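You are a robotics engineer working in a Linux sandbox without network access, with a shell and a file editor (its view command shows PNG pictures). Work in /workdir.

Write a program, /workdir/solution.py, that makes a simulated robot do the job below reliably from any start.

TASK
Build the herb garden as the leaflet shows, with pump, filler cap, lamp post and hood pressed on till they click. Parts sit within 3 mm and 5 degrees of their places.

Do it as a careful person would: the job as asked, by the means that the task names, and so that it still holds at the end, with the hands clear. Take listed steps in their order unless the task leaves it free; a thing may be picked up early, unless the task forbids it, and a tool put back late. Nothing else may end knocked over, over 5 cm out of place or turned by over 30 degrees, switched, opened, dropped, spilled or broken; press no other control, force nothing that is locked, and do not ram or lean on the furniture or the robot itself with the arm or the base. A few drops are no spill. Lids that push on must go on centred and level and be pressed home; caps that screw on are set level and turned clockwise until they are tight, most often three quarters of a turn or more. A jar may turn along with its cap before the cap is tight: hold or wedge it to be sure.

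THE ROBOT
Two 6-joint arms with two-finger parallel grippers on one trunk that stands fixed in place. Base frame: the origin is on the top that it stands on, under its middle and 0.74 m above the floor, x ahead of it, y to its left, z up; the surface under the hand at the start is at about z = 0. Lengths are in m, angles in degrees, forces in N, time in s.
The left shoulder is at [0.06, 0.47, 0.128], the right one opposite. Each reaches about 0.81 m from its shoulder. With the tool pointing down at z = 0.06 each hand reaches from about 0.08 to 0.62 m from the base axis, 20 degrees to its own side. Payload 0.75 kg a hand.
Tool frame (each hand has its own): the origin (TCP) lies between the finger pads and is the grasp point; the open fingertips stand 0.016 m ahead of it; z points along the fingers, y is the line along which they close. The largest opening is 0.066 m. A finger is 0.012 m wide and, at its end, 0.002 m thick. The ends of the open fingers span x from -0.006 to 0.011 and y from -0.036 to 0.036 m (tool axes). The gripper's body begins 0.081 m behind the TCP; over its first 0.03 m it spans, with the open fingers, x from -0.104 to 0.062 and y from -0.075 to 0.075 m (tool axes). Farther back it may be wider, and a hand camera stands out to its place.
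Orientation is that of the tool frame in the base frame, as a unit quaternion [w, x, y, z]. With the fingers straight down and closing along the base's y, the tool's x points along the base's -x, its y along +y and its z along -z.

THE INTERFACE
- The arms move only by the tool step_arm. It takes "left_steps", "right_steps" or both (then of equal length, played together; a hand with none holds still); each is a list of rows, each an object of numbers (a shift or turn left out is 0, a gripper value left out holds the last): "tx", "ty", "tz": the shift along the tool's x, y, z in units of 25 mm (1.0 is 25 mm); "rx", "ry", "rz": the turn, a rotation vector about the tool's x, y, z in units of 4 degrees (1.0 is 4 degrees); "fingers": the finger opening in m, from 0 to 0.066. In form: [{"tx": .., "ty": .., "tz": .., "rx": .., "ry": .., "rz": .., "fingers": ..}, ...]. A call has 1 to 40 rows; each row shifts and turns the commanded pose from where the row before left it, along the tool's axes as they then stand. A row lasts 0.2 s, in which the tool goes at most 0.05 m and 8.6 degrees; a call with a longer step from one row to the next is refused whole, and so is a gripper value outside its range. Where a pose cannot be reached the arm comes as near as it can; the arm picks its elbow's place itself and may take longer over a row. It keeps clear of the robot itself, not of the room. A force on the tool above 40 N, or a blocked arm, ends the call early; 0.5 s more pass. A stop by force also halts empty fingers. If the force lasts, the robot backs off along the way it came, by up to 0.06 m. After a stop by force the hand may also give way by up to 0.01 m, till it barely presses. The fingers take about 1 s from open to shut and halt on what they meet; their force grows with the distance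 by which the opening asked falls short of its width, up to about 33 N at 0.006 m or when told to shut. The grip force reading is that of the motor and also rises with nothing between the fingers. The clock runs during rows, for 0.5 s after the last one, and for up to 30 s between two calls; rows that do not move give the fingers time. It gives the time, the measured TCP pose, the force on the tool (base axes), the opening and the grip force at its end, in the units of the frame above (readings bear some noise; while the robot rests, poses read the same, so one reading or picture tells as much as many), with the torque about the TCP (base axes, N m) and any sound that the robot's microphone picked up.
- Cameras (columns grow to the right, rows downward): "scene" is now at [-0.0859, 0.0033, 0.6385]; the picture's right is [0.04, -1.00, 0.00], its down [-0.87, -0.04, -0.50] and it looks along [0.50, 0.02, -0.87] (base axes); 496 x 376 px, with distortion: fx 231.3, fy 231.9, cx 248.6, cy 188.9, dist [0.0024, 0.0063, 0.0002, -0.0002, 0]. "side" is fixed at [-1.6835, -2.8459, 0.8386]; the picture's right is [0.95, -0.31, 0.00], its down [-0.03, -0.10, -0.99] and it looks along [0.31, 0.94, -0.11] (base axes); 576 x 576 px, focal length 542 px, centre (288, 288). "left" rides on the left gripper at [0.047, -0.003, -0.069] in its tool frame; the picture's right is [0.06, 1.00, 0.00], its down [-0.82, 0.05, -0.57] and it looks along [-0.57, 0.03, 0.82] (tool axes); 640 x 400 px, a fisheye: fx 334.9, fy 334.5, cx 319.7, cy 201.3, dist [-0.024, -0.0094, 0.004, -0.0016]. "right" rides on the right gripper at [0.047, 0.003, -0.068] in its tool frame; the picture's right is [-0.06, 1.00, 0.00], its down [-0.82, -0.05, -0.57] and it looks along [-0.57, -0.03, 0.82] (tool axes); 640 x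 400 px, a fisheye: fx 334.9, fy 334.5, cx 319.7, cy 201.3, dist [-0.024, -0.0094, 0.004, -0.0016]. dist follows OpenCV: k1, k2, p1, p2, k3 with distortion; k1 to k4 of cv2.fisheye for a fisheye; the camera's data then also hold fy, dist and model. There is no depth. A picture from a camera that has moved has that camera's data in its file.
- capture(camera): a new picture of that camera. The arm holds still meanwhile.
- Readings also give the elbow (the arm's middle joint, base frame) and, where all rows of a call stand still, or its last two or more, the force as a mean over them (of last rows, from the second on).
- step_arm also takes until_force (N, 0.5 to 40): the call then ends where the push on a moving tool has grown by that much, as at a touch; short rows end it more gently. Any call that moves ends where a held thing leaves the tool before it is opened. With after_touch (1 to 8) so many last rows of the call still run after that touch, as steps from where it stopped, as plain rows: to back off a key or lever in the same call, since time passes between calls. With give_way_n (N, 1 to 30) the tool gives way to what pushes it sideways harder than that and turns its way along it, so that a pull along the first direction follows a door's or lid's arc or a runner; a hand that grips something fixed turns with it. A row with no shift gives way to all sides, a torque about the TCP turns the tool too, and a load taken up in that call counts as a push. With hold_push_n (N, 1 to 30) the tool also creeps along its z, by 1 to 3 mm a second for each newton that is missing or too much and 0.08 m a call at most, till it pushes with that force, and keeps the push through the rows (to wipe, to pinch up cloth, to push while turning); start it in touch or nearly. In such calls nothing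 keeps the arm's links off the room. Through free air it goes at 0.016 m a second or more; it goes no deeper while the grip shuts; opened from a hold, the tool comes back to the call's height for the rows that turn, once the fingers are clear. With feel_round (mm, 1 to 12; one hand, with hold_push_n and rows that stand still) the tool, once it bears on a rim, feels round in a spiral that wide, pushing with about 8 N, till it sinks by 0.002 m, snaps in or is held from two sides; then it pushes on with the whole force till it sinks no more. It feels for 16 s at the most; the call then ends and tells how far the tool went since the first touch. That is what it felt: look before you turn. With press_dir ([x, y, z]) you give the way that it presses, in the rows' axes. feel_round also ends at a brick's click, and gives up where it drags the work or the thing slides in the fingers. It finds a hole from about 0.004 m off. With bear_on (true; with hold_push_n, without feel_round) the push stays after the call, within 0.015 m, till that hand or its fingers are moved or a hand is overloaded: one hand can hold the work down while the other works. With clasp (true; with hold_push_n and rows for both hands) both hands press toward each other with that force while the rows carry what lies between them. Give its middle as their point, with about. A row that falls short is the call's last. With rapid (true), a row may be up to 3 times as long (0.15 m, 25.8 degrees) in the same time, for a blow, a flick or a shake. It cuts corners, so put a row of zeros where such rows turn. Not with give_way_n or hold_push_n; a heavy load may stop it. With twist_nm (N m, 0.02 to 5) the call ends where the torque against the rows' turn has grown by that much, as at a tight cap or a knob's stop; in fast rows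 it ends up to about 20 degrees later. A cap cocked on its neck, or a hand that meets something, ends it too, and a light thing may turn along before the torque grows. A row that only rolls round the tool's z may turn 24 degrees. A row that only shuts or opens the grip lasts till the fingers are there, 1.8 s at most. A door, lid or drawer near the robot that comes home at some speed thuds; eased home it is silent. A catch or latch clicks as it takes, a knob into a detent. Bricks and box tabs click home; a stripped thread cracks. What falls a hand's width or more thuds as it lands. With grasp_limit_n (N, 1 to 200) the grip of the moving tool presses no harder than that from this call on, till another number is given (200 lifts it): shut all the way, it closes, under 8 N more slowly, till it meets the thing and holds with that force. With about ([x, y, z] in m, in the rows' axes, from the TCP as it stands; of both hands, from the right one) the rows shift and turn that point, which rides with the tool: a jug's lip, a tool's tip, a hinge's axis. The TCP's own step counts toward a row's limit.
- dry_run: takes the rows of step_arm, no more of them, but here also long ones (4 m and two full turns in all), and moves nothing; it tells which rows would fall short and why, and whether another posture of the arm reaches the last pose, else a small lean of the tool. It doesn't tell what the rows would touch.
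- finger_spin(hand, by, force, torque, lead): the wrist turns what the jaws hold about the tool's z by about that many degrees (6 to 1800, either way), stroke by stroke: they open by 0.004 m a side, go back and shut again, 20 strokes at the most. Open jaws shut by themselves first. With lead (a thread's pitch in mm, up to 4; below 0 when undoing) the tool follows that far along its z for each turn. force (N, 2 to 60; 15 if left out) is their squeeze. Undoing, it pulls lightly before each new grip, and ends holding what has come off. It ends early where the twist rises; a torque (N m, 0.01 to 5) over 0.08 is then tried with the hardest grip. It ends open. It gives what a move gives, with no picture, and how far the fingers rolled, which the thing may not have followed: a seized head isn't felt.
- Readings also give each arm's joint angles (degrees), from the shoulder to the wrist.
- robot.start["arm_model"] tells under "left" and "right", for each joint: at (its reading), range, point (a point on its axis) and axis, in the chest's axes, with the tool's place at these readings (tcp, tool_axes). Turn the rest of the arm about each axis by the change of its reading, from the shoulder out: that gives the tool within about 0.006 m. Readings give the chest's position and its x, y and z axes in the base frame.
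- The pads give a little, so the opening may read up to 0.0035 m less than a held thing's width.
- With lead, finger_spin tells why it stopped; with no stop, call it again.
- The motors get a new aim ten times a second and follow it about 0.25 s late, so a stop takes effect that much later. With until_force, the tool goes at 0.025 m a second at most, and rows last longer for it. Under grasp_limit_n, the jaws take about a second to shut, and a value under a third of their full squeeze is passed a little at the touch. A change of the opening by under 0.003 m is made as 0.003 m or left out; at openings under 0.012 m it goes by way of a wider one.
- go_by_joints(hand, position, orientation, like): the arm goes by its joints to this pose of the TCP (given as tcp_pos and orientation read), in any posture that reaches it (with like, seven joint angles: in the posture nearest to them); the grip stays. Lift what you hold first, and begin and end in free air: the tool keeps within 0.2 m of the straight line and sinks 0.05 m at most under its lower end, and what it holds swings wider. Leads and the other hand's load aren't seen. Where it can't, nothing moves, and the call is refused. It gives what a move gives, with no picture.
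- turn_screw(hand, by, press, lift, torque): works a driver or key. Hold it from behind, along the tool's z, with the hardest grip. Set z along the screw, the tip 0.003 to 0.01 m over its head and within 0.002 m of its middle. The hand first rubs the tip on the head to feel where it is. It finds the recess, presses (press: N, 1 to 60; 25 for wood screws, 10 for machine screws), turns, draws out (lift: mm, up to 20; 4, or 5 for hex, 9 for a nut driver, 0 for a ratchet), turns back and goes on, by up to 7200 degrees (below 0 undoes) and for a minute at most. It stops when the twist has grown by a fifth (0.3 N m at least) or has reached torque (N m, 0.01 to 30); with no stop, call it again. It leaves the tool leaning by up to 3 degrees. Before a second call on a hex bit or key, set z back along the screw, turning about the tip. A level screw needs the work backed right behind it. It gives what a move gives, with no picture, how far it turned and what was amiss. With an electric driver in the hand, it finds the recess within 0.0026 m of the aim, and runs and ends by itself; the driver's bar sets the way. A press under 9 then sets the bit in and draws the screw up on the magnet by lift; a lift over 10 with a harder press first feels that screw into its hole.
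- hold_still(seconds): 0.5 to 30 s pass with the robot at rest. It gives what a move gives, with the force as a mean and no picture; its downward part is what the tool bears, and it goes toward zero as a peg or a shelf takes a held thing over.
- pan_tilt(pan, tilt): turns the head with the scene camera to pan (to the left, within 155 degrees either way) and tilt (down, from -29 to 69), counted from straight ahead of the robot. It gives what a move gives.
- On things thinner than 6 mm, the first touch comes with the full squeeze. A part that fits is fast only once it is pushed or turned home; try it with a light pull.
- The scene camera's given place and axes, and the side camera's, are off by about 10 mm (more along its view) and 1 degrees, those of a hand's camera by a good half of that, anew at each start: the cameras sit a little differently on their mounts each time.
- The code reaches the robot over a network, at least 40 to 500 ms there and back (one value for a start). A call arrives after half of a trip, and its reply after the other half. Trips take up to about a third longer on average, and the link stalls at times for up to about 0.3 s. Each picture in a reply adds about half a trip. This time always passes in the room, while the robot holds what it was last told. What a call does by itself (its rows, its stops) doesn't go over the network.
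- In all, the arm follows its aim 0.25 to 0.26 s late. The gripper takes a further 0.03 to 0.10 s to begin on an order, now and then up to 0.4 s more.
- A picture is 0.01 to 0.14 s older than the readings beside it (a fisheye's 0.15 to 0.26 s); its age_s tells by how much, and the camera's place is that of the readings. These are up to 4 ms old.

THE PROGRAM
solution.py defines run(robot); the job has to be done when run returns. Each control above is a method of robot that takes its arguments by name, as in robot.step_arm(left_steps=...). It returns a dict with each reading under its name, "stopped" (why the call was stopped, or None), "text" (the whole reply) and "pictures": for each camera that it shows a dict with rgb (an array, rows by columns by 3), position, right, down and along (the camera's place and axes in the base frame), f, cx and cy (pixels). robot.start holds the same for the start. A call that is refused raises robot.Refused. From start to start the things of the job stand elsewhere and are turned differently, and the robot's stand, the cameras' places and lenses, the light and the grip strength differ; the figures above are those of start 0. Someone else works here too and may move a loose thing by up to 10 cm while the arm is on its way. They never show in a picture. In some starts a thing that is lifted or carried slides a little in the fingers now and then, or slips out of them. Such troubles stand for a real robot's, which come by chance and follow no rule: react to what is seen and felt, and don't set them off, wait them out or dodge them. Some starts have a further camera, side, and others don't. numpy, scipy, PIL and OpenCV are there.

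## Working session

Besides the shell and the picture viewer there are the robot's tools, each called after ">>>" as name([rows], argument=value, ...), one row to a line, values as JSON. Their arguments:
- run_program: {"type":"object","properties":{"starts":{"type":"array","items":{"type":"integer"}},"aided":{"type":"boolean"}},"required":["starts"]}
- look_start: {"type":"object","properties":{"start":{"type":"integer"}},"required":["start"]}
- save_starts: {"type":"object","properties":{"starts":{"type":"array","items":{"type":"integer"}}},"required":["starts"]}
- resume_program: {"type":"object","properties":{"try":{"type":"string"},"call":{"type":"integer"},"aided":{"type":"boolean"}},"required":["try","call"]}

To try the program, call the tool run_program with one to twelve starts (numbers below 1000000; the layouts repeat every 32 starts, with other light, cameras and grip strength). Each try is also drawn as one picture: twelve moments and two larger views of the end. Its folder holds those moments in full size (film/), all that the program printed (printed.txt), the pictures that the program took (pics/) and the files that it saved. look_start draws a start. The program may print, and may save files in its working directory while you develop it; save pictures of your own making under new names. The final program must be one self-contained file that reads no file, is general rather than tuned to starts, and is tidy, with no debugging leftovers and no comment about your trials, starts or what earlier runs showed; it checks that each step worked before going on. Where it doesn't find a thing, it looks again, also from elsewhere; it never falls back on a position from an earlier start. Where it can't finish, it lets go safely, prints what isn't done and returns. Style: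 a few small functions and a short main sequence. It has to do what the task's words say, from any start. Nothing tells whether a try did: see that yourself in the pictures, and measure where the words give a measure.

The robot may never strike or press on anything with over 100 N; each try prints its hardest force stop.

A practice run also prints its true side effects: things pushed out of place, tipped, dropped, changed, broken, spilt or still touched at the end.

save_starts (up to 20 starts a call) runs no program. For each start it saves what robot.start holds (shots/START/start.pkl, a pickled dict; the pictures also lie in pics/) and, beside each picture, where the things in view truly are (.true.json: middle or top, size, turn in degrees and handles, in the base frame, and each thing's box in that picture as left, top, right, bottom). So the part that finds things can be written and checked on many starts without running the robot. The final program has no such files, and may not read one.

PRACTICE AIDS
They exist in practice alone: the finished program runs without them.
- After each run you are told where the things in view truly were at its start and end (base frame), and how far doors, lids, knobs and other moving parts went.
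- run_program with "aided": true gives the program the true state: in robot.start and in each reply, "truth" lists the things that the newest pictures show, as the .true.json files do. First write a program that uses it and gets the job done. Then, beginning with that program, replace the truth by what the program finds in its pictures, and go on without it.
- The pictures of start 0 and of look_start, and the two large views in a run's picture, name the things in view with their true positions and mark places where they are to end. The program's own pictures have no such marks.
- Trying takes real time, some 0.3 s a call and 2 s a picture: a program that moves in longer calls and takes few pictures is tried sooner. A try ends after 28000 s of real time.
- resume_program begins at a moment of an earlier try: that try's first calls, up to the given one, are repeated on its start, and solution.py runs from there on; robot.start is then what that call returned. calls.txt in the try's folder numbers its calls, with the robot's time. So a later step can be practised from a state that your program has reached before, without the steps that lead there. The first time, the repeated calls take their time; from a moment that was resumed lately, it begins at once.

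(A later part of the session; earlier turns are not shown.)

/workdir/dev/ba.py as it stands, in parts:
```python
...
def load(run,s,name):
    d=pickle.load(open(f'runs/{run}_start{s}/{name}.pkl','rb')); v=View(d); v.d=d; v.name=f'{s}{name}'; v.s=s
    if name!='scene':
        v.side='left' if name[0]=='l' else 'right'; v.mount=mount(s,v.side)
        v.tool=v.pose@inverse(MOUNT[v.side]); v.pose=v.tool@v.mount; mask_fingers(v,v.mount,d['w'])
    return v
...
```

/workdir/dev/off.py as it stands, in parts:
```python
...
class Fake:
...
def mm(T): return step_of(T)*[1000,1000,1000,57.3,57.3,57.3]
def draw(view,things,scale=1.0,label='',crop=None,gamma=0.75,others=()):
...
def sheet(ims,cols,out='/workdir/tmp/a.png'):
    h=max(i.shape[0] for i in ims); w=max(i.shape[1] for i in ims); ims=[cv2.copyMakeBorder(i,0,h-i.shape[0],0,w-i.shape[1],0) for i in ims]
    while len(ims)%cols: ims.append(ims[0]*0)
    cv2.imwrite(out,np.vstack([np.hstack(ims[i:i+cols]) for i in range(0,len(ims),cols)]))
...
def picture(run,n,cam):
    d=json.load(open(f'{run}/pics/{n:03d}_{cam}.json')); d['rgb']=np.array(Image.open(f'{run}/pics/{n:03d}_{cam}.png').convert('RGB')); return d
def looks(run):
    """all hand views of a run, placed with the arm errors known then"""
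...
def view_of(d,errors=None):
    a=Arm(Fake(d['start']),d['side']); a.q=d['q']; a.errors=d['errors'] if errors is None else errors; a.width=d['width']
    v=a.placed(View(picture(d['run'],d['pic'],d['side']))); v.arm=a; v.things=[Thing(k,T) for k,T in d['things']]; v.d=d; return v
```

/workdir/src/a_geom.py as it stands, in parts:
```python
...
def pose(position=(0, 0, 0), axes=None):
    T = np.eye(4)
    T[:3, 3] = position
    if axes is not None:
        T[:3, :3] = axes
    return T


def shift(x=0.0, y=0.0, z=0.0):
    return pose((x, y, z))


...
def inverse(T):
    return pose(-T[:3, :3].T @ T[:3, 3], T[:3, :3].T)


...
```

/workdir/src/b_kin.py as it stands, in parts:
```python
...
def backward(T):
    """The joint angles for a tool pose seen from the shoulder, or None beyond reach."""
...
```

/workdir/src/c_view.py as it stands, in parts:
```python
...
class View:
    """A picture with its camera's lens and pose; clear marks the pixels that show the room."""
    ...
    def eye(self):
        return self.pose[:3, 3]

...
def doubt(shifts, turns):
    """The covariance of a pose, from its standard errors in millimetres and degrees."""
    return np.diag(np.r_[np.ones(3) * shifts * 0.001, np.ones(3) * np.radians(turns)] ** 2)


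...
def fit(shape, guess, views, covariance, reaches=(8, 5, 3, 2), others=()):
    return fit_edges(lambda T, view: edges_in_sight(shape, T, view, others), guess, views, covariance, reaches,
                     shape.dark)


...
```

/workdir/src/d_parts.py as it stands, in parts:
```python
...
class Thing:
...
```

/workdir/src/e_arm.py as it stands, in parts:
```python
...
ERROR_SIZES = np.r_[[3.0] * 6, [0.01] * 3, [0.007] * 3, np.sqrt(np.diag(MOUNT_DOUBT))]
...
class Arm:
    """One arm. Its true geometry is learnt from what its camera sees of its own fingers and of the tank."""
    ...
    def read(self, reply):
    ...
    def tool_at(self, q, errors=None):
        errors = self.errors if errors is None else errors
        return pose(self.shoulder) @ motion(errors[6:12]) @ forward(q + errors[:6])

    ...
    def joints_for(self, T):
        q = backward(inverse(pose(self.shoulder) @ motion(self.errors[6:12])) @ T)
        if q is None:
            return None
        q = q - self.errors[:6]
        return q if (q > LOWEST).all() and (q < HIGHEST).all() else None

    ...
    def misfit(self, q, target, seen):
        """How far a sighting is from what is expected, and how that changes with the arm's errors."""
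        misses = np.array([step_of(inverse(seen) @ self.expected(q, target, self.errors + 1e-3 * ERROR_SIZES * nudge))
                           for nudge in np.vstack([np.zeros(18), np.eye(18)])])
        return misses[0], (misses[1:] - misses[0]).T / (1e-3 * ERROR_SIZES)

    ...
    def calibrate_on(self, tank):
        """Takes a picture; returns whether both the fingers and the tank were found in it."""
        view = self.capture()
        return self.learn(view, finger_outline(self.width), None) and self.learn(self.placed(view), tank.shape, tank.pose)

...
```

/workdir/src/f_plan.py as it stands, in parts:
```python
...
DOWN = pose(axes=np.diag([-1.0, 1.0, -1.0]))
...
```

View /workdir/tmp/a.png

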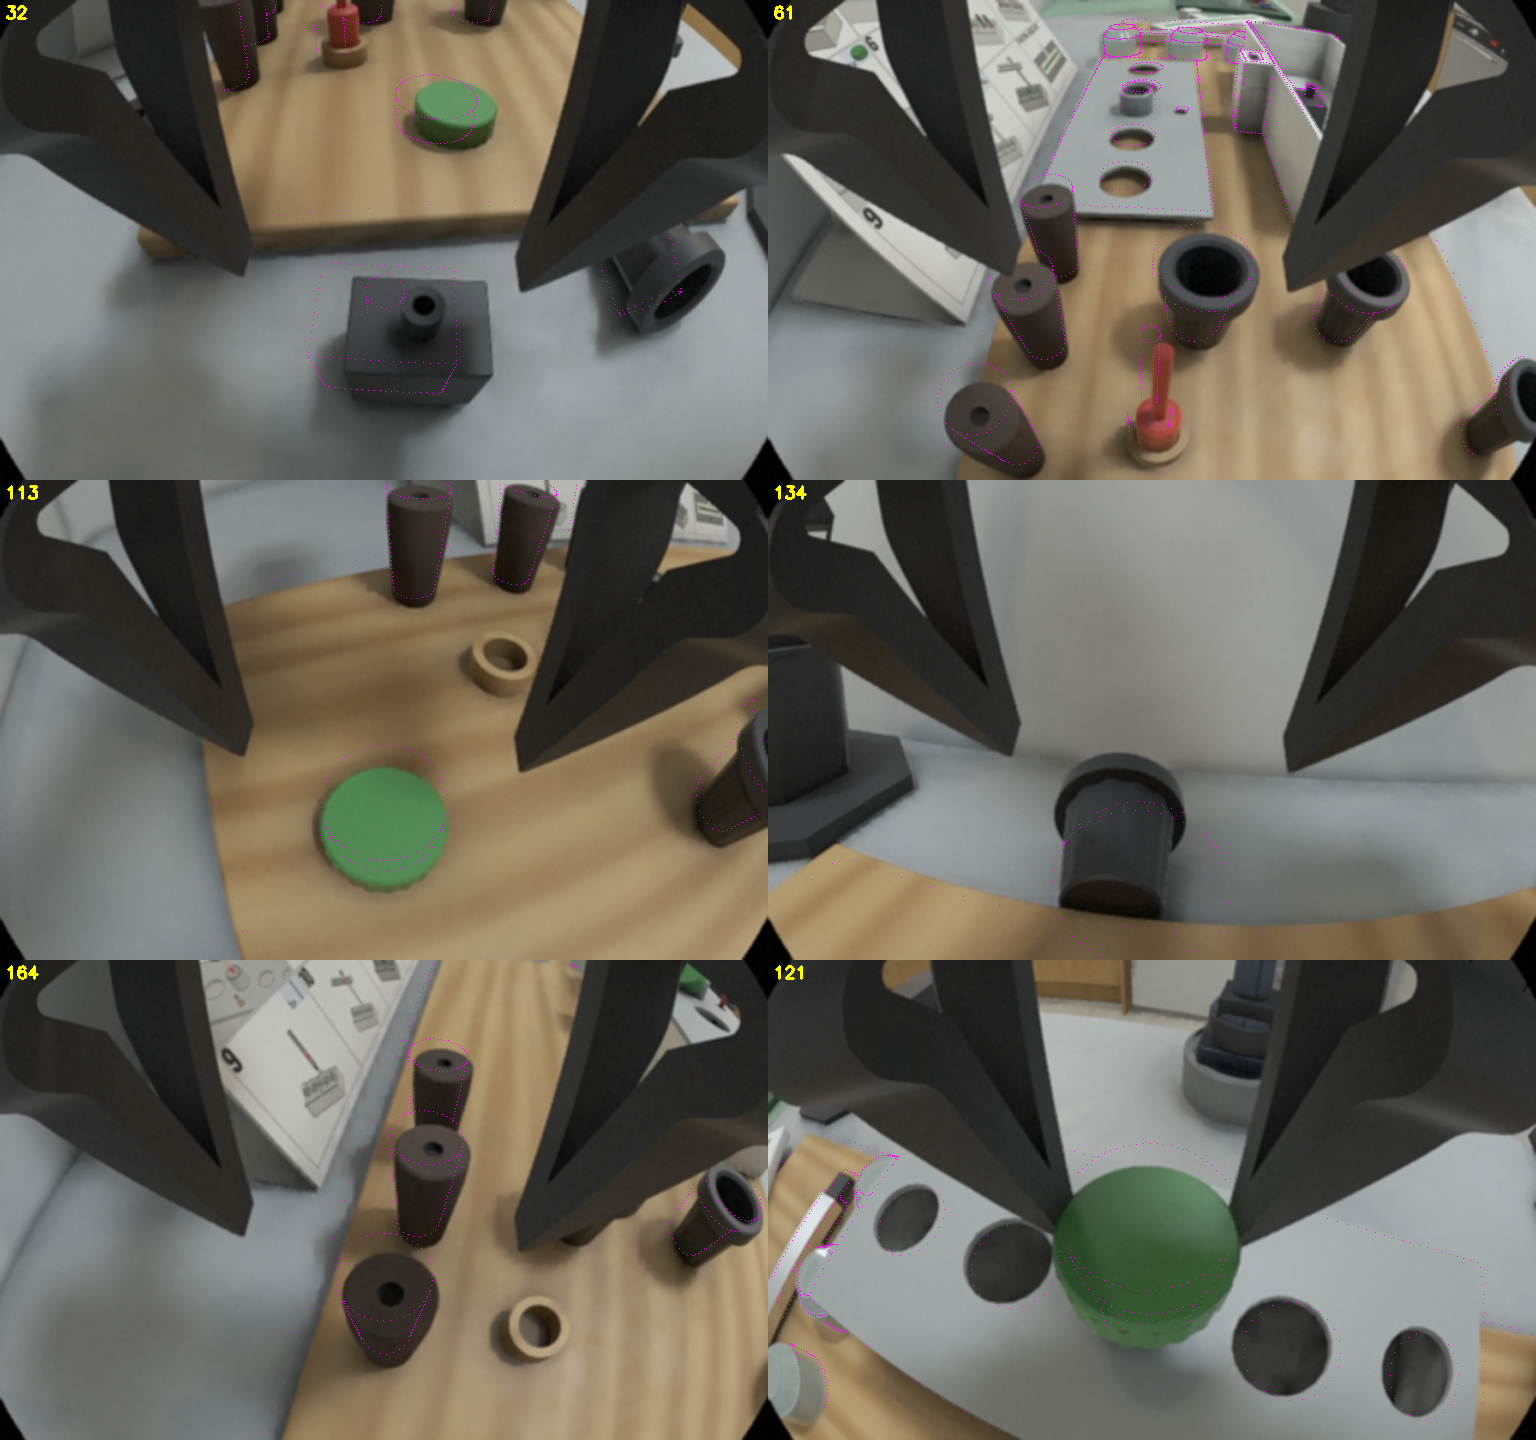

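```bash
cd /workdir; python - <<'E'
exec(open('/workdir/dev/off.py').read())
E=pickle.load(open('tmp/err4.pkl','rb'))
for k,e in E.items(): print(k,e*np.array([1]*6+([1000]*3+[57]*3)*2))
for s in (0,4,16,21):
    st=Fake(s).start; print(s,st['chest position'],st['arm_model']['left']['point'][1],st['arm_model']['right']['point'][1])
L=looks('008')
for side in ('left','right'):
    a=Arm(Fake(21),side); tank=Thing('tank',shift(0.2557,-0.001,0.016))
    for n,d in L.items():
        if d['side']==side and n<=30:
            a.q=d['q']; a.width=d['width']; a.capture=lambda: View(picture(d['run'],d['pic'],side)); a.calibrate_on(tank)
    print(side,a.errors*np.array([1]*6+([1000]*3+[57]*3)*2)); print('   sd',np.sqrt(np.diag(a.error_doubt))*np.array([1]*6+([1000]*3+[57]*3)*2))
    for x in a.sightings:
        if x[1] is not None: print('    res',a.misfit(*x[:3])[0]*[1000,1000,1000,57,57,57])
    for p in ((0.39,0.48,0.03),(0.36,0.37,0.03),(0.2,0.3,0.03),(0.26,0,0.08)):
        q=a.joints_for(shift(p[0],p[1]*a.outward,p[2])@DOWN); J=np.array([(a.tool_at(q,a.errors+1e-3*ERROR_SIZES*e)-a.tool_at(q))[:3,3]/1e-3/(ERROR_SIZES@e) for e in np.eye(18)]).T
        print('  ',p,'sd',np.sqrt(np.diag(J@a.error_doubt@J.T))*1000)
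E
cat dev/m5.py | head -60
```

```text
(0, 'left') [-1.08 -0.32  0.39  3.8   0.96 -0.33  4.45 -3.15  2.79  0.93 -0.17 -0.02  1.41  3.76  7.51 -0.03  0.28 -0.13]
(0, 'right') [-0.44 -0.7   0.21  1.07 -2.82  0.57 -9.56  0.56  1.71 -0.87  0.1  -0.01 -1.95  4.34 -3.22 -0.15 -0.16  0.14]
(4, 'left') [ 1.74 -0.99  0.69 -5.3  -1.78 -1.76 -3.5   3.67  1.75  0.42  0.28  0.03  3.27 -1.36 12.17 -0.29  0.2  -0.08]
(4, 'right') [ 0.05 -0.61  0.71 -0.51  0.52  2.34  4.4   0.48  3.69 -0.67  0.14  0.   -1.48  6.84  7.62 -0.62  0.5  -0.25]
(16, 'left') [ 0.06 -0.56  0.15  0.15  2.37  0.2   8.26 -0.01  1.59  0.66  0.19  0.    3.91  1.18  5.98  0.26  0.07 -0.44]
(16, 'right') [ 0.45 -0.64 -0.01 -2.19  0.92  1.17  1.34  2.89  1.95 -0.85  0.36  0.01  0.64  4.44 -7.07 -0.74 -0.26 -0.45]
0 [-0.0, 0.0001, 0.128] [0.06, 0.47, 0.0] [0.06, -0.47, 0.0]
4 [-0.0001, 0.0001, 0.1281] [0.06, 0.47, 0.0] [0.06, -0.47, 0.0]
16 [-0.0, -0.0001, 0.1279] [0.06, 0.47, 0.0] [0.06, -0.47, 0.0]
21 [0.0001, 0.0, 0.128] [0.06, 0.47, 0.0] [0.06, -0.47, 0.0]
left [ 0.91 -0.41  1.32 -0.14 -1.37  1.9  -5.47 -2.96  9.59  0.29  0.63  0.02 -0.66 -6.79  0.05 -0.48  0.23 -0.09]
   sd [0.43 0.36 0.57 0.13 0.51 0.18 1.55 0.81 2.68 0.27 0.18 0.4  0.17 0.1  0.1  0.07 0.09 0.04]
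    res [ 2.57  3.18 -0.01  0.14 -0.02  0.54]
    res [-1.18  0.56  0.7  -0.02  0.02  0.09]
    res [-1.98  0.48  0.53 -0.28 -0.12 -0.46]
    res [ 1.57 -1.45 -0.98  0.37 -0.56  0.14]
    res [ 1.52 -1.18 -1.09 -0.28  0.26 -0.27]
    res [-0.68 -0.03 -0.09 -0.2  -0.03  0.14]
    res [ 0.29  0.01  0.17  0.16 -0.06 -0.09]
   (0.39, 0.48, 0.03) sd [1.66 1.05 1.52]
   (0.36, 0.37, 0.03) sd [1.53 0.69 1.11]
   (0.2, 0.3, 0.03) sd [1.12 1.49 0.93]
   (0.26, 0, 0.08) sd [0.45 0.59 0.4 ]
right [-0.25 -0.46  2.17 -0.61  0.33 -2.07  5.66  2.92 11.27 -0.5   0.19 -0.    3.02  1.15  8.84 -0.23 -0.52  0.04]
   sd [0.42 0.34 0.53 0.12 0.48 0.15 1.36 0.76 2.51 0.27 0.17 0.4  0.13 0.09 0.09 0.06 0.07 0.03]
    res [ 0.96  0.38  0.06 -0.04 -0.05  0.09]
    res [-0.65 -0.52  0.71 -0.06  0.1  -0.4 ]
    res [-0.15 -0.54  0.09  0.17 -0.15  0.34]
    res [-0.15 -0.19 -0.44 -0.02 -0.17  0.34]
    res [ 0.64 -0.03  0.15  0.18  0.22  0.04]
    res [ 0.03 -0.38 -1.07  0.14 -0.07 -0.17]
    res [-0.92  0.36  0.81 -0.28 -0.02 -0.05]
   (0.39, 0.48, 0.03) sd [1.6  1.02 1.43]
   (0.36, 0.37, 0.03) sd [1.48 0.64 1.04]
   (0.2, 0.3, 0.03) sd [1.01 1.38 0.88]
   (0.26, 0, 0.08) sd [0.4  0.53 0.37]
src=open('dev/m4.py').read().split('if 1:')[0]; exec(src)
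def normal_eq(v,items,alt,reach):
    vis=visible(v,items); P,T=gather(items,vis)
    uv,nn=uvn(v,P,T); at,s=edge_peaks(v,uv,nn,reach)
    k=np.argmax(np.minimum(s,10)*np.exp(-(at/reach*1.5)**2),1); ii=np.arange(len(k)); d=at[ii,k]; s=s[ii,k]
    W=(s>2)*np.minimum(s/8,1)/(1+(d/(reach/4))**2)
    J=[((v.project(gather(a,vis)[0])-uv)*nn).sum(1)/1e-3 for a in alt]; L=apply(inverse(v.pose),P)
    J+=[((v.pixels(apply(inverse(motion(1e-6*e)),L))-uv)*nn).sum(1)/1e-6 for e in np.eye(6)]
    J=np.array(J).T; v.q=(len(P),round(float(((np.abs(d)<1)&(s>2)).mean()),2))
    return J.T@(J*W[:,None]),J.T@(W*d)
def joint(views,model,par,free,arms,reaches,use=('off','mount','base','sag')):
    sig=np.concatenate([np.array(PRI[k],float)*(k in use) for k in PRI]); keys=list(arms); m=len(free); A=len(sig)
    for reach in reaches:
        items=model(par); alt=[model({**par,k:par[k]+1e-3}) for k in free]
        n=m+A*len(keys)+6*len(views); H=np.zeros((n,n)); g=np.zeros(n)
        for i,v in enumerate(views):
            c=m+A*len(keys)+6*i+np.arange(6); idx=np.r_[np.arange(m),c]
            try:
                h,gg=normal_eq(v,items,alt,reach); H[np.ix_(idx,idx)]+=h*0.5; g[idx]+=gg*0.5
            except Exception as e: pass
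            z=arms[v.s,v.side]; f=lambda z:step_of(inverse(v.pose)@cam(v.side,v.qq,v.mount,z*sig))
            r=f(z); J=np.array([(f(z+1e-4*e)-r)/1e-4 if sg else r*0 for e,sg in zip(np.eye(A),sig)]+list(-np.eye(6))).T
            w=1/np.array([.0007]*3+[.002]*3); idx=np.r_[m+A*keys.index((v.s,v.side))+np.arange(A),c]; v.res=r
            H[np.ix_(idx,idx)]+=(J*w[:,None]).T@(J*w[:,None]); g[idx]-=(J*w[:,None]).T@(r*w)
        for j,k in enumerate(keys):
            idx=m+A*j+np.arange(A); H[idx,idx]+=1; g[idx]-=arms[k]
        H[np.arange(m),np.arange(m)]+=1/5**2
        d=np.linalg.solve(H,g)
        for k,x in zip(free,d): par[k]+=x
        for j,k in enumerate(keys): arms[k]=arms[k]+d[m+A*j:][:A]
        for i,v in enumerate(views): v.pose=v.pose@motion(d[m+A*len(keys)+6*i:][:6])
        print(reach,np.mean([v.q[1] for v in views]).round(3),np.array([v.res for v in views]).std(0)*[1000,1000,1000,57,57,57],' '.join('%s=%.1f'%(k,par[k]) for k in free if reach==reaches[-1] or k in('tz','dz','gz')))
    return sig
if len(sys.argv)>1:
  par,out=pickle.load(open('tmp/m4.pkl','rb')); views=[]; arms={}
  sig=np.concatenate([np.array(PRI[k],float)*(k in ('off','mount','base','sag')) for k in PRI])
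  for s in (0,4,16):
    for a in 'rl':
        vs=[load('004',s,f'{a}{k:02d}') for k in range(20)]
        for v in vs: v.q,v.pose,v.qq,_=out[v.name]
        if s==4 and a=='r':
            o3=pickle.load(open('tmp/m3.pkl','rb')); data=[(v.qq,v.mount,o3[v.name][1]) for v in vs if o3[v.name][0][1]>0.66 and o3[v.name][0][0]>300]
        else: data=[(v.qq,v.mount,v.pose) for v in vs if v.q[1]>0.6 and v.q[0]>300]
        x,r=fitarm(vs[0].side,data,('off','mount','base')); arms[s,vs[0].side]=x/np.where(sig>0,sig,1)
        for v in vs: v.pose=cam(v.side,v.qq,v.mount,x)
        views+=vs
  free=[k for k in par if k not in ('dx','dy','dw','dl','nz','dt','bz','fz')]
  joint(views,model,par,free,arms,[6,5,4,4,3,3,3,2.01,2])
  for k,z in arms.items():
    x=z*sig; print(k,'off',x[:6],'base',x[6:12]*[1000,1000,1000,57,57,57],'mount',x[12:18]*[1000,1000,1000,57,57,57],'sag',x[19:23])
  print([(v.name,v.q[1]) for v in views if v.q[1]<0.55])
  pickle.dump((par,{v.name:(v.q,v.pose,v.qq,v.mount) for v in views},arms),open('tmp/m5.pkl','wb'))
  for mode in ('cam','tcp','q'):
    rr=[]
    for (s,side) in arms:
        vs=[v for v in views if v.s==s and v.side==side and v.q[0]>330 and v.q[1]>0.55]
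        qs=[v.qq if mode=='cam' else q6(v.d['q']) if mode=='q' else ikf(side,pose(v.d['p'],v.d['R']),v.qq) for v in vs]
        rr.append(fitarm(side,[(q,v.mount,v.pose) for q,v in zip(qs,vs)],('off','mount','base','sag'))[1])
    print(mode,np.vstack(rr).std(0)*[1000,1000,1000,57,57,57])
```

```bash
cd /workdir; python - <<'E'
exec(open('/workdir/dev/off.py').read())
L=looks('008')
for side in ('left','right'):
    a=Arm(Fake(21),side); v0=View(Fake(21).start['pictures'][side]); M=inverse(a.tool)@v0.pose; print(mm(inverse(a.drawn_mount)@M))
    for n,d in L.items():
        if d['side']==side and n<=70:
            v=View(picture(d['run'],d['pic'],side)); q=backward(inverse(pose(a.shoulder))@v.pose@inverse(M)); print(n,q-d['q'],mm(inverse(a.tool_at(d['q'])@M)@v.pose),picture(d['run'],d['pic'],side)['age_s'])
E
```

```text
[-1.   -0.5  -0.59 -0.   -0.01 -0.07]
18 [-0.07  0.34 -0.43 -0.04  0.05  0.04] [ 0.43  1.49  1.22 -0.05 -0.08  0.08] 0.259
20 [-0.3   0.3  -0.48 -0.01  0.07 -0.23] [ 2.37  1.57  1.55 -0.05  0.08  0.12] 0.231
22 [-0.23  0.29 -0.52  0.03  0.12 -0.21] [ 1.21  1.77  1.55 -0.07  0.08  0.07] 0.239
24 [-0.03  0.03  0.06  0.03 -0.06 -0.06] [-0.01 -0.55  0.33 -0.01  0.04  0.01] 0.255
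26 [-0.02  0.07 -0.06 -0.02  0.07  0.05] [-0.12 -0.29  0.08  0.03  0.02  0.1 ] 0.233
28 [ 0.    0.19 -0.32 -0.02  0.16  0.12] [-0.38  0.61 -0.04  0.04 -0.06  0.1 ] 0.238
30 [-0.14  0.16 -0.12  0.02 -0.19 -0.12] [-0.1   0.82  1.1  -0.15  0.03  0.05] 0.247
32 [-0.34  0.03 -0.06 -0.01  0.04 -0.3 ] [ 0.38  1.71  1.11 -0.01 -0.04  0.03] 0.235
48 [-0.24  0.37 -0.54 -0.09  0.13 -0.19] [ 2.38  1.01  1.5  -0.09  0.04  0.07] 0.237
54 [-0.22  0.37 -0.66 -0.05  0.24 -0.15] [ 2.5   1.13  0.75 -0.03  0.03  0.08] 0.247
58 [-0.3   0.35 -0.56 -0.04  0.15 -0.24] [ 2.49  1.61  1.37 -0.03  0.03  0.09] 0.23
61 [-0.21  0.12 -0.16 -0.06 -0.07 -0.21] [ 0.08  1.24  1.31 -0.09  0.04  0.01] 0.26
68 [-0.04  0.05 -0.01  0.01  0.02  0.  ] [-0.07 -0.47  0.04 -0.    0.02  0.07] 0.247
[ 0.93 -0.6  -0.48  0.01 -0.01 -0.03]
3 [ 0.02  0.3  -0.32  0.01  0.08 -0.03] [-0.5   0.89  1.02  0.05  0.06 -0.02] 0.205
5 [ 0.19  0.25 -0.46 -0.    0.24  0.23] [-1.59  1.02  0.8  -0.06 -0.02  0.04] 0.21
7 [ 0.2   0.35 -0.62 -0.03  0.29  0.19] [-1.2   1.5   1.57 -0.05  0.03  0.01] 0.2
9 [-0.04  0.01  0.05  0.05  0.04 -0.02] [-0.35 -0.05  0.35  0.07 -0.09 -0.02] 0.189
11 [ 0.02 -0.05  0.11 -0.01 -0.03  0.04] [-0.28 -0.3   0.07 -0.01 -0.04 -0.02] 0.211
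13 [-0.06  0.14 -0.24 -0.01  0.14 -0.03] [ 0.05  0.72  0.15  0.03 -0.04  0.01] 0.206
15 [ 0.12  0.27 -0.27 -0.02  0.12  0.02] [-0.02  0.93  0.86  0.1   0.11 -0.05] 0.201
```

```bash
cd /workdir; python - <<'E'
exec(open('/workdir/dev/off.py').read())
for s in (4,):
  for side in ('left',):
    a=Arm(Fake(s),side)
    for k in range(20):
        d=pickle.load(open(f'runs/004_start{s}/{side[0]}{k:02d}.pkl','rb')); q=np.delete(d['q'],2)*a.signs; T=pose(d['p'],d['R']); v=View(d)
        print(k,q,'fk->tcp',mm(inverse(a.tool_at(q))@T),'tcp->cam',mm(inverse(T@a.drawn_mount)@v.pose))
for s in range(6):
    r=Fake(s).start
    for side in ('left','right'):
        a=Arm(Fake(s),side); q=np.delete(r[side+'_joint angles'],2)*a.signs; T=pose(r[side+'_tcp_pos'],Rotation.from_quat(np.roll(r[side+'_orientation'],-1)).as_matrix()); v=View(r['pictures'][side])
        print(s,side,q,'fk->tcp',mm(inverse(a.tool_at(q))@T),'tcp->cam',mm(inverse(T@a.drawn_mount)@v.pose))
E
```

```text
0 [-45.1 -19.4 115.7   0.2  67.7  29.5] fk->tcp [-0.21 -0.16 -0.12  0.07 -0.04 -0.09] tcp->cam [ 1.05  0.54  0.7   0.11 -0.01  0.1 ]
1 [-55.4   5.   88.8   0.1  86.   29.6] fk->tcp [-0.33  0.21 -0.31  0.03 -0.04 -0.11] tcp->cam [1.11 0.55 0.09 0.1  0.06 0.1 ]
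2 [-62.   23.   68.3   0.2  88.5  27.9] fk->tcp [-0.34  0.11  0.   -0.05 -0.08  0.01] tcp->cam [ 1.11  0.51  0.42  0.15 -0.01  0.04]
3 [-65.3  25.4  70.3   1.4  73.8  24.7] fk->tcp [-0.05  0.4   0.34 -0.05  0.04 -0.1 ] tcp->cam [ 0.75  0.15  0.48  0.02 -0.07 -0.03]
4 [-65.3  25.8  70.3   1.2  73.7 -65.4] fk->tcp [-0.35 -0.29  0.1  -0.06 -0.07 -0.01] tcp->cam [-0.37  0.59  0.51 -0.03  0.01  0.01]
5 [-71.4  22.9  70.4   0.8  78.5 -71.4] fk->tcp [ 0.04 -0.27  0.13 -0.06 -0.07  0.02] tcp->cam [-0.38  0.88  0.33  0.03 -0.04 -0.01]
6 [-77.4  22.8  66.9   0.5  92.3 -77.5] fk->tcp [ 0.05 -0.03 -0.3   0.11 -0.06 -0.12] tcp->cam [-0.48  1.28  0.6  -0.06  0.1   0.13]
7 [-69.7  16.5  64.9   0.4 110.5 -39.9] fk->tcp [-0.26 -0.25 -0.37  0.17 -0.15 -0.12] tcp->cam [0.27 1.01 0.3  0.05 0.08 0.16]
8 [-59.3  23.3  72.4   0.1  69.1 110.7] fk->tcp [ 0.23  0.52 -0.36 -0.02 -0.   -0.1 ] tcp->cam [ 0.72 -0.76 -0.25  0.01 -0.08  0.05]
9 [-57.3  23.1  80.3  -1.4  48.6 123.4] fk->tcp [ 0.31 -0.33  0.08  0.09 -0.06 -0.16] tcp->cam [ 0.57 -1.18 -0.11  0.01 -0.07  0.1 ]
10 [-49.4  26.   71.6  -0.3  62.1  41.1] fk->tcp [ 0.1  -0.6   0.58  0.04  0.06  0.09] tcp->cam [ 1.22  0.49  0.43  0.08 -0.01 -0.03]
11 [-50.6  30.4  71.2   0.4  53.2  98.7] fk->tcp [-0.26  0.27 -0.27  0.03 -0.09 -0.01] tcp->cam [ 1.   -0.6   0.23  0.09 -0.06  0.03]
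12 [-46.   27.3  70.1   0.1  74.9 -45.7] fk->tcp [-0.61  0.12 -0.4   0.04 -0.07 -0.09] tcp->cam [-0.47  0.71  0.86 -0.07  0.05  0.07]
13 [-29.4  19.3  71.4  -0.3  90.5  80.6] fk->tcp [-0.35  0.04  0.26  0.14 -0.06 -0.05] tcp->cam [ 1.19  0.16  0.11  0.07 -0.02  0.11]
14 [-17.3  18.9  81.6  -0.1  90.6  92.7] fk->tcp [-0.24  0.33 -0.45  0.01 -0.03 -0.11] tcp->cam [ 1.24  0.06 -0.27  0.11 -0.01  0.05]
15 [-21.6   6.   82.2  -1.1 112.6  58.2] fk->tcp [-0.31 -0.05 -0.22  0.01 -0.07 -0.01] tcp->cam [ 1.02  0.79 -0.39  0.06  0.03  0.  ]
16 [-50.  -16.7 123.5  -0.2  83.8 -29.8] fk->tcp [-0.39 -0.15 -0.33 -0.03 -0.1  -0.03] tcp->cam [-0.02  0.91  0.31 -0.02  0.04  0.03]
17 [-70.1 -15.7 122.    0.2  83.5 -69.7] fk->tcp [-0.35 -0.22 -0.33 -0.02 -0.08 -0.1 ] tcp->cam [-0.22  0.94  0.41 -0.04  0.01  0.08]
18 [-35.1   2.9 105.6  -0.2  90.9  40.1] fk->tcp [-0.32  0.09 -0.35  0.02 -0.19 -0.15] tcp->cam [1.29 1.06 0.15 0.12 0.02 0.11]
19 [ -17.3   -7.3  114.4   -0.5   73.8 -136.8] fk->tcp [-0.37 -0.06 -0.35  0.07 -0.08  0.06] tcp->cam [-0.66 -0.85 -0.61 -0.01 -0.02 -0.05]
0 left [-27.8  -9.8  96.7  -0.   93.7 -27.6] fk->tcp [ 0.03  0.17 -0.51 -0.06 -0.07 -0.09] tcp->cam [-0.65  0.9   0.68  0.02 -0.06 -0.08]
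0 right [  0.1 -19.2  90.8  -0.1 109.   -0.2] fk->tcp [-0.19  0.21 -0.72  0.02 -0.26  0.04] tcp->cam [-0.79 -0.61 -0.45  0.08 -0.    0.01]
1 left [-49.4   2.3  79.   -0.   99.3 -49.3] fk->tcp [ 0.05  0.15 -0.34 -0.    0.07 -0.1 ] tcp->cam [-0.88 -0.9  -0.82 -0.11 -0.09  0.03]
1 right [ 52.7  22.1  55.4   0.  103.2  52.6] fk->tcp [-0.69  0.12  0.21  0.02 -0.08 -0.01] tcp->cam [ 0.47 -0.32 -0.65  0.01 -0.09  0.01]
2 left [-28.6  -1.6  79.9  -0.  102.3 -28.5] fk->tcp [-0.25  0.09 -0.51  0.06 -0.07 -0.1 ] tcp->cam [ 1.3  -0.34 -0.16  0.06  0.12  0.11]
2 right [ 53.1  25.1  50.7   0.  104.9  52.9] fk->tcp [-0.18  0.22 -0.27 -0.1   0.04 -0.03] tcp->cam [-0.02  0.55  0.56  0.02 -0.   -0.03]
3 left [-49.3   0.7  79.8  -0.1 100.1 -49.2] fk->tcp [-0.09 -0.06 -0.12  0.05 -0.12 -0.  ] tcp->cam [ 0.74  1.06  0.82  0.06  0.11 -0.07]
3 right [ 54.4  34.1  35.5   0.  111.2  54.3] fk->tcp [ 0.44  0.52  0.25  0.04  0.11 -0.02] tcp->cam [-1.22  0.08  0.23 -0.06  0.05 -0.1 ]
4 left [-49.8   4.3  80.5  -0.   95.8 -49.7] fk->tcp [-0.7   0.1  -0.11 -0.   -0.04 -0.1 ] tcp->cam [-0.41  0.82  0.51 -0.07  0.04  0.07]
4 right [ 54.   30.5  41.7   0.  108.6  53.9] fk->tcp [ 0.09 -0.29 -0.08  0.04 -0.01 -0.01] tcp->cam [-0.81 -1.85 -0.13  0.01  0.07  0.07]
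5 left [-49.2   1.4  74.4  -0.  104.8 -49.1] fk->tcp [-0.18 -0.15 -0.04 -0.    0.07  0.01] tcp->cam [ 0.12 -0.9  -0.69 -0.09  0.03  0.13]
5 right [ 55.2  42.9  19.3   0.  118.7  55.1] fk->tcp [-0.11 -0.22 -0.3  -0.05 -0.06  0.1 ] tcp->cam [ 0.6   0.39  0.18 -0.   -0.    0.05]
```

```bash
cd /workdir; python - <<'E'
exec(open('/workdir/dev/off.py').read())
L=looks('008'); tank=Thing('tank',shift(0.2557,-0.001,0.016)); ims=[]
side='left'
a=Arm(Fake(21),side)
for n,d in L.items():
    if d['side']==side and n<=30:
        a.q=d['q']; a.width=d['width']; a.capture=lambda: View(picture(d['run'],d['pic'],side)); a.calibrate_on(tank)
        x=a.sightings[-1]; v=view_of(d,a.errors); T=v.pose@x[2]; f=fit(tank.shape,T,[v],doubt(1,0.2),(3,2,2)); print(n,d['q'],'%.2f'%f.share,f.count,mm(inverse(T)@f.pose),np.sqrt(np.diag(np.linalg.inv(f.information)))*[1000,1000,1000,57,57,57])
        ims.append(draw(v,[Thing('tank',T)],1,str(n)))
sheet(ims[:4],2)
E
```

```text
18 [-55.37   6.1   87.93   0.08  86.25  29.75] 0.85 634 [-0.   -0.01  0.02 -0.01  0.    0.  ] [0.13 0.16 0.16 0.08 0.13 0.05]
20 [-59.52  24.92  71.43   0.59  69.11 109.8 ] 0.94 572 [ 0.01 -0.01  0.02 -0.01  0.    0.02] [0.11 0.09 0.12 0.07 0.06 0.04]
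22 [-51.71  26.51  69.66   1.15  63.55  82.8 ] 0.88 354 [-0.12 -0.48  0.09 -0.13  0.08  0.22] [0.24 0.38 0.29 0.11 0.1  0.09]
24 [-65.49  27.51  68.27   1.1   74.53 -66.28] 0.79 306 [-0.1   0.02  0.09 -0.04 -0.02 -0.02] [0.14 0.11 0.16 0.11 0.22 0.12]
26 [-77.69  20.69  67.52  -0.18  91.59 -78.55] 0.89 528 [-0.01  0.03  0.09  0.17 -0.03  0.11] [0.17 0.14 0.2  0.16 0.08 0.09]
28 [-69.85  14.04  66.22   0.82 109.86 -40.73] 0.95 480 [ 0.04  0.09 -0.06  0.11 -0.02  0.01] [0.18 0.16 0.26 0.19 0.14 0.09]
30 [-45.19 -17.77 114.75   0.19  68.05  28.85] 0.87 484 [ 0.   -0.13  0.01 -0.04  0.02  0.01] [0.17 0.4  0.29 0.08 0.17 0.07]
```

View /workdir/tmp/a.png

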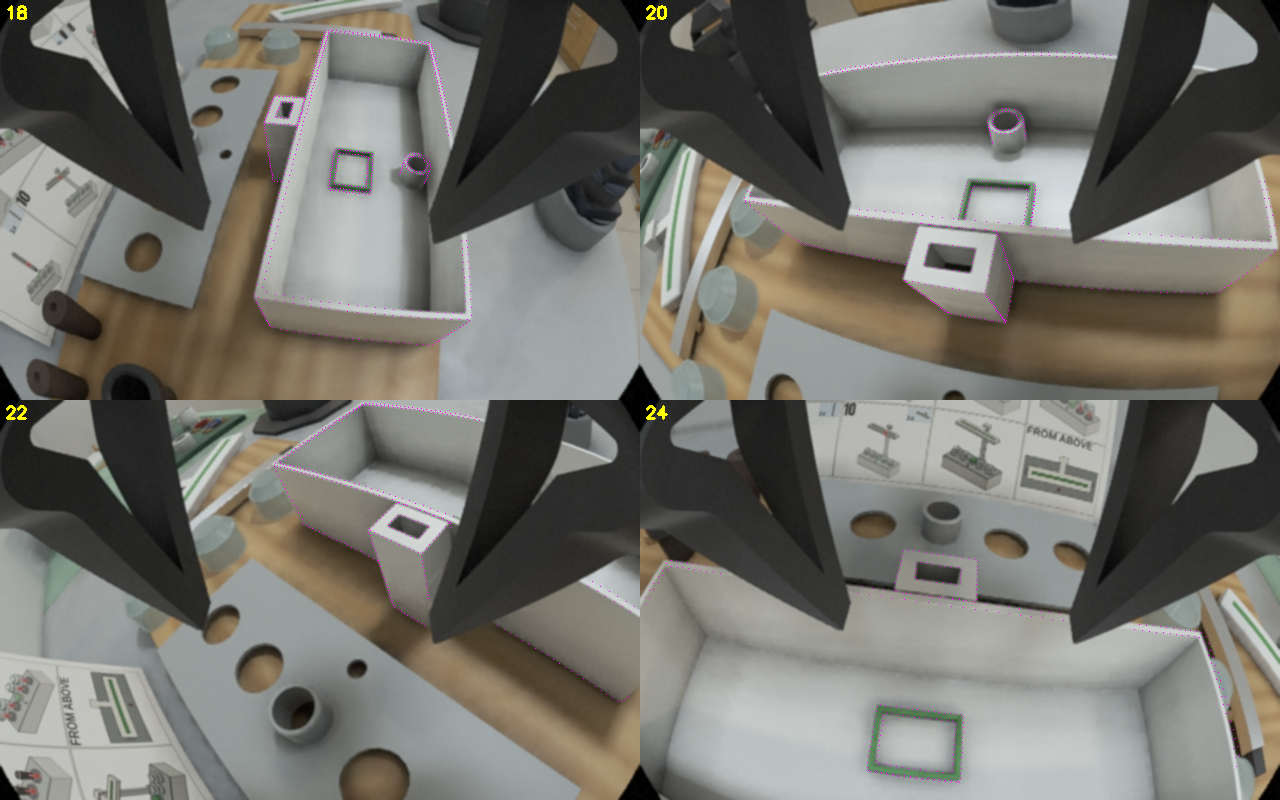

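```bash
cd /workdir; cat > dev/k1.py <<'E'
exec(open('/workdir/dev/off.py').read())
from scipy.optimize import least_squares
par,VV,arms=pickle.load(open('tmp/m5.pkl','rb'))
print(list(VV)[:2],{k:round(v,1) for k,v in par.items()})
data={}
for name,(qual,P,qq,mount) in VV.items():
    s=int(''.join(c for c in name.replace('/','_').split('_')[0] if c.isdigit())) if not isinstance(name,tuple) else name[0]
    data.setdefault(name[:-2],[]).append((qual,P,qq))
for k,v in data.items(): print(k,len(v),v[0][2])
E
python dev/k1.py; sed -n 1,53p dev/m4.py | cut -c1-260
```

```text
['0r00', '0r01'] {'tx': np.float64(255.7), 'ty': np.float64(-1.0), 'tw': np.float64(61.8), 'tl': np.float64(154.8), 'tz': np.float64(89.6), 'wall': np.float64(3.9), 'gx': np.float64(15.9), 'gw': np.float64(19.2), 'gl': np.float64(24.1), 'gt': np.float64(4.7), 'gz': np.float64(23.9), 'fz': 20, 'rx': np.float64(-42.6), 'rr': np.float64(12.8), 'ri': np.float64(9.3), 'rz': np.float64(43.6), 's0': np.float64(61.6), 's1': np.float64(88.9), 'sl': np.float64(17.9), 'sz': np.float64(89.8), 'hx': np.float64(76.0), 'hw': np.float64(5.4), 'hl': np.float64(10.4), 'dx': 440, 'dy': -1, 'dw': 62, 'dl': 155, 'dz': np.float64(27.1), 'dt': 3, 'h1': np.float64(56.0), 'h2': np.float64(118.0), 'hr': np.float64(19.3), 'hx0': np.float64(-0.1), 'nr': np.float64(16.0), 'ni': np.float64(12.8), 'nz': 50, 'fx': np.float64(-43.0), 'fr': np.float64(6.4), 'bx0': np.float64(182.7), 'bx1': np.float64(508.9), 'by0': np.float64(-439.8), 'by1': np.float64(427.2), 'bz': 16}
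0r 20 [ 45.15 -18.74 115.68  -0.7   67.76 -29.3 ]
0l 20 [ 45.04 -18.68 115.05  -0.25  67.86 -29.55]
4r 20 [ 44.62 -20.26 116.59   0.37  67.16 -30.1 ]
4l 20 [ 45.03 -19.15 115.43  -0.19  67.8  -29.58]
16r 20 [ 44.36 -19.48 116.01   0.38  67.34 -30.36]
16l 20 [ 45.07 -19.29 115.66  -0.04  67.75 -29.73]
__name__='x'
exec(open('dev/m2.py').read())
def rz(d): return turn(Z,d)[:3,:3]
def ry(d): return turn(Y,d)[:3,:3]
def rx(d): return turn(X,d)[:3,:3]
exec(open('dev/kin0.py').read())
from scipy.optimize import least_squares
def ikf(side,T,q):
    q=np.array(q,float)
    return least_squares(lambda q:step_of(inverse(T)@pose(*fk(side,q)))*[1,1,1,.3,.3,.3],q).x
def torques(side,q):
    a=np.radians(q*SIGN[side]); p,R=fk(side,q)
    e=np.sin(a[1]+0.196)*0.306; f=0.3*np.cos(a[1]+a[2]-np.pi/2); out=rz(np.degrees(a[0]))
    h=(out.T@R[:,2])*0.12
    return np.array([0,(e*2+f*1.2+h[0]*0.8),(f*1.2+h[0]*.8)*1.5,-h[1]*5,h[0]*5,0])
PRI=dict(off=[3]*6,base=[.003]*3+[.005]*3,mount=[.001]*3+[.008]*3,sag=[0,2,2,1,1,0],link=[.002]*3)
def cam(side,q,mnt,x):
    off,base,mo,sag,link=x[:6],x[6:12],x[12:18],x[18:24],x[24:27]
    a=q*SIGN[side]+off+sag*torques(side,q)
    R = rz(a[0]) @ ry(a[1]); p = R @ [0.0595, 0, 0.3+link[0]]
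    R = R @ ry(a[2] - 90); p = p + R @ [0.3+link[1], 0, 0]
    R = R @ rx(a[3]) @ ry(a[4]) @ rx(a[5]) @ FLANGE
    return pose(SHOULDER[side])@motion(base)@pose(p+(0.2+link[2])*R[:,2],R)@motion(mo)@mnt
def fitarm(side,data,use):
    sig=np.concatenate([np.array(PRI[k],float)*(k in use) for k in PRI])
    def res(z,raw=False):
        r=np.array([step_of(inverse(cam(side,q,m,z*sig))@P) for q,m,P in data])
        return r if raw else np.r_[(r/np.array([.001]*3+[.004]*3)).ravel(),z]
    z=least_squares(res,np.zeros(len(sig)),loss='soft_l1').x; r=res(z,True)
    return z*sig,r
if 1:
  out=pickle.load(open('tmp/m3.pkl','rb')); par,_=pickle.load(open('tmp/m2.pkl','rb')); par['fz']=20
  views=[]
  for s in (0,4,16):
    for a in 'rl':
        side='left' if a=='l' else 'right'
        vs=[load('004',s,f'{a}{k:02d}') for k in range(20)]
        for v in vs: v.qq=ikf(side,v.tool,q6(v.d['q']))
        data=[(v.qq,v.mount,out[v.name][1]) for v in vs if out[v.name][0][1]>0.66 and out[v.name][0][0]>300]
        x,r=fitarm(side,data,('off','base'))
        for v in vs: v.pose=cam(side,v.qq,v.mount,x)
        views+=vs
  bundle(views,model,par,[],[6,4,3])
  free=[k for k in par if k not in ('dx','dy','dw','dl','nz','dt','bz','fz')]
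  good=[v for v in views if v.q[1]>0.5 and v.q[0]>200]; print(len(good))
  bundle(good,model,par,free,[4,3,3,2,2,2])
  pickle.dump((par,{v.name:(v.q,v.pose,v.qq,v.mount) for v in views}),open('tmp/m4.pkl','wb'))
  for s in (0,4,16):
    for side in ('right','left'):
        data=[(v.qq,v.mount,v.pose) for v in good if v.s==s and v.side==side and v.q[0]>330]
        for use in (('off',),('off','mount'),('off','mount','sag'),('off','mount','base'),('off','mount','base','sag','link')):
            x,r=fitarm(side,data,use); print(s,side,len(data),len(use),use[-1],'rms mm',(r[:,:3].std(0)*1000).round(1),'deg',np.degrees(r[:,3:].std(0)))
        print('    off',x[:6],'base',x[6:12]*[1000,1000,1000,57,57,57],'mount',x[12:18]*[1000,1000,1000,57,57,57],'sag',x[19:23],'link',x[24:]*1000)
```

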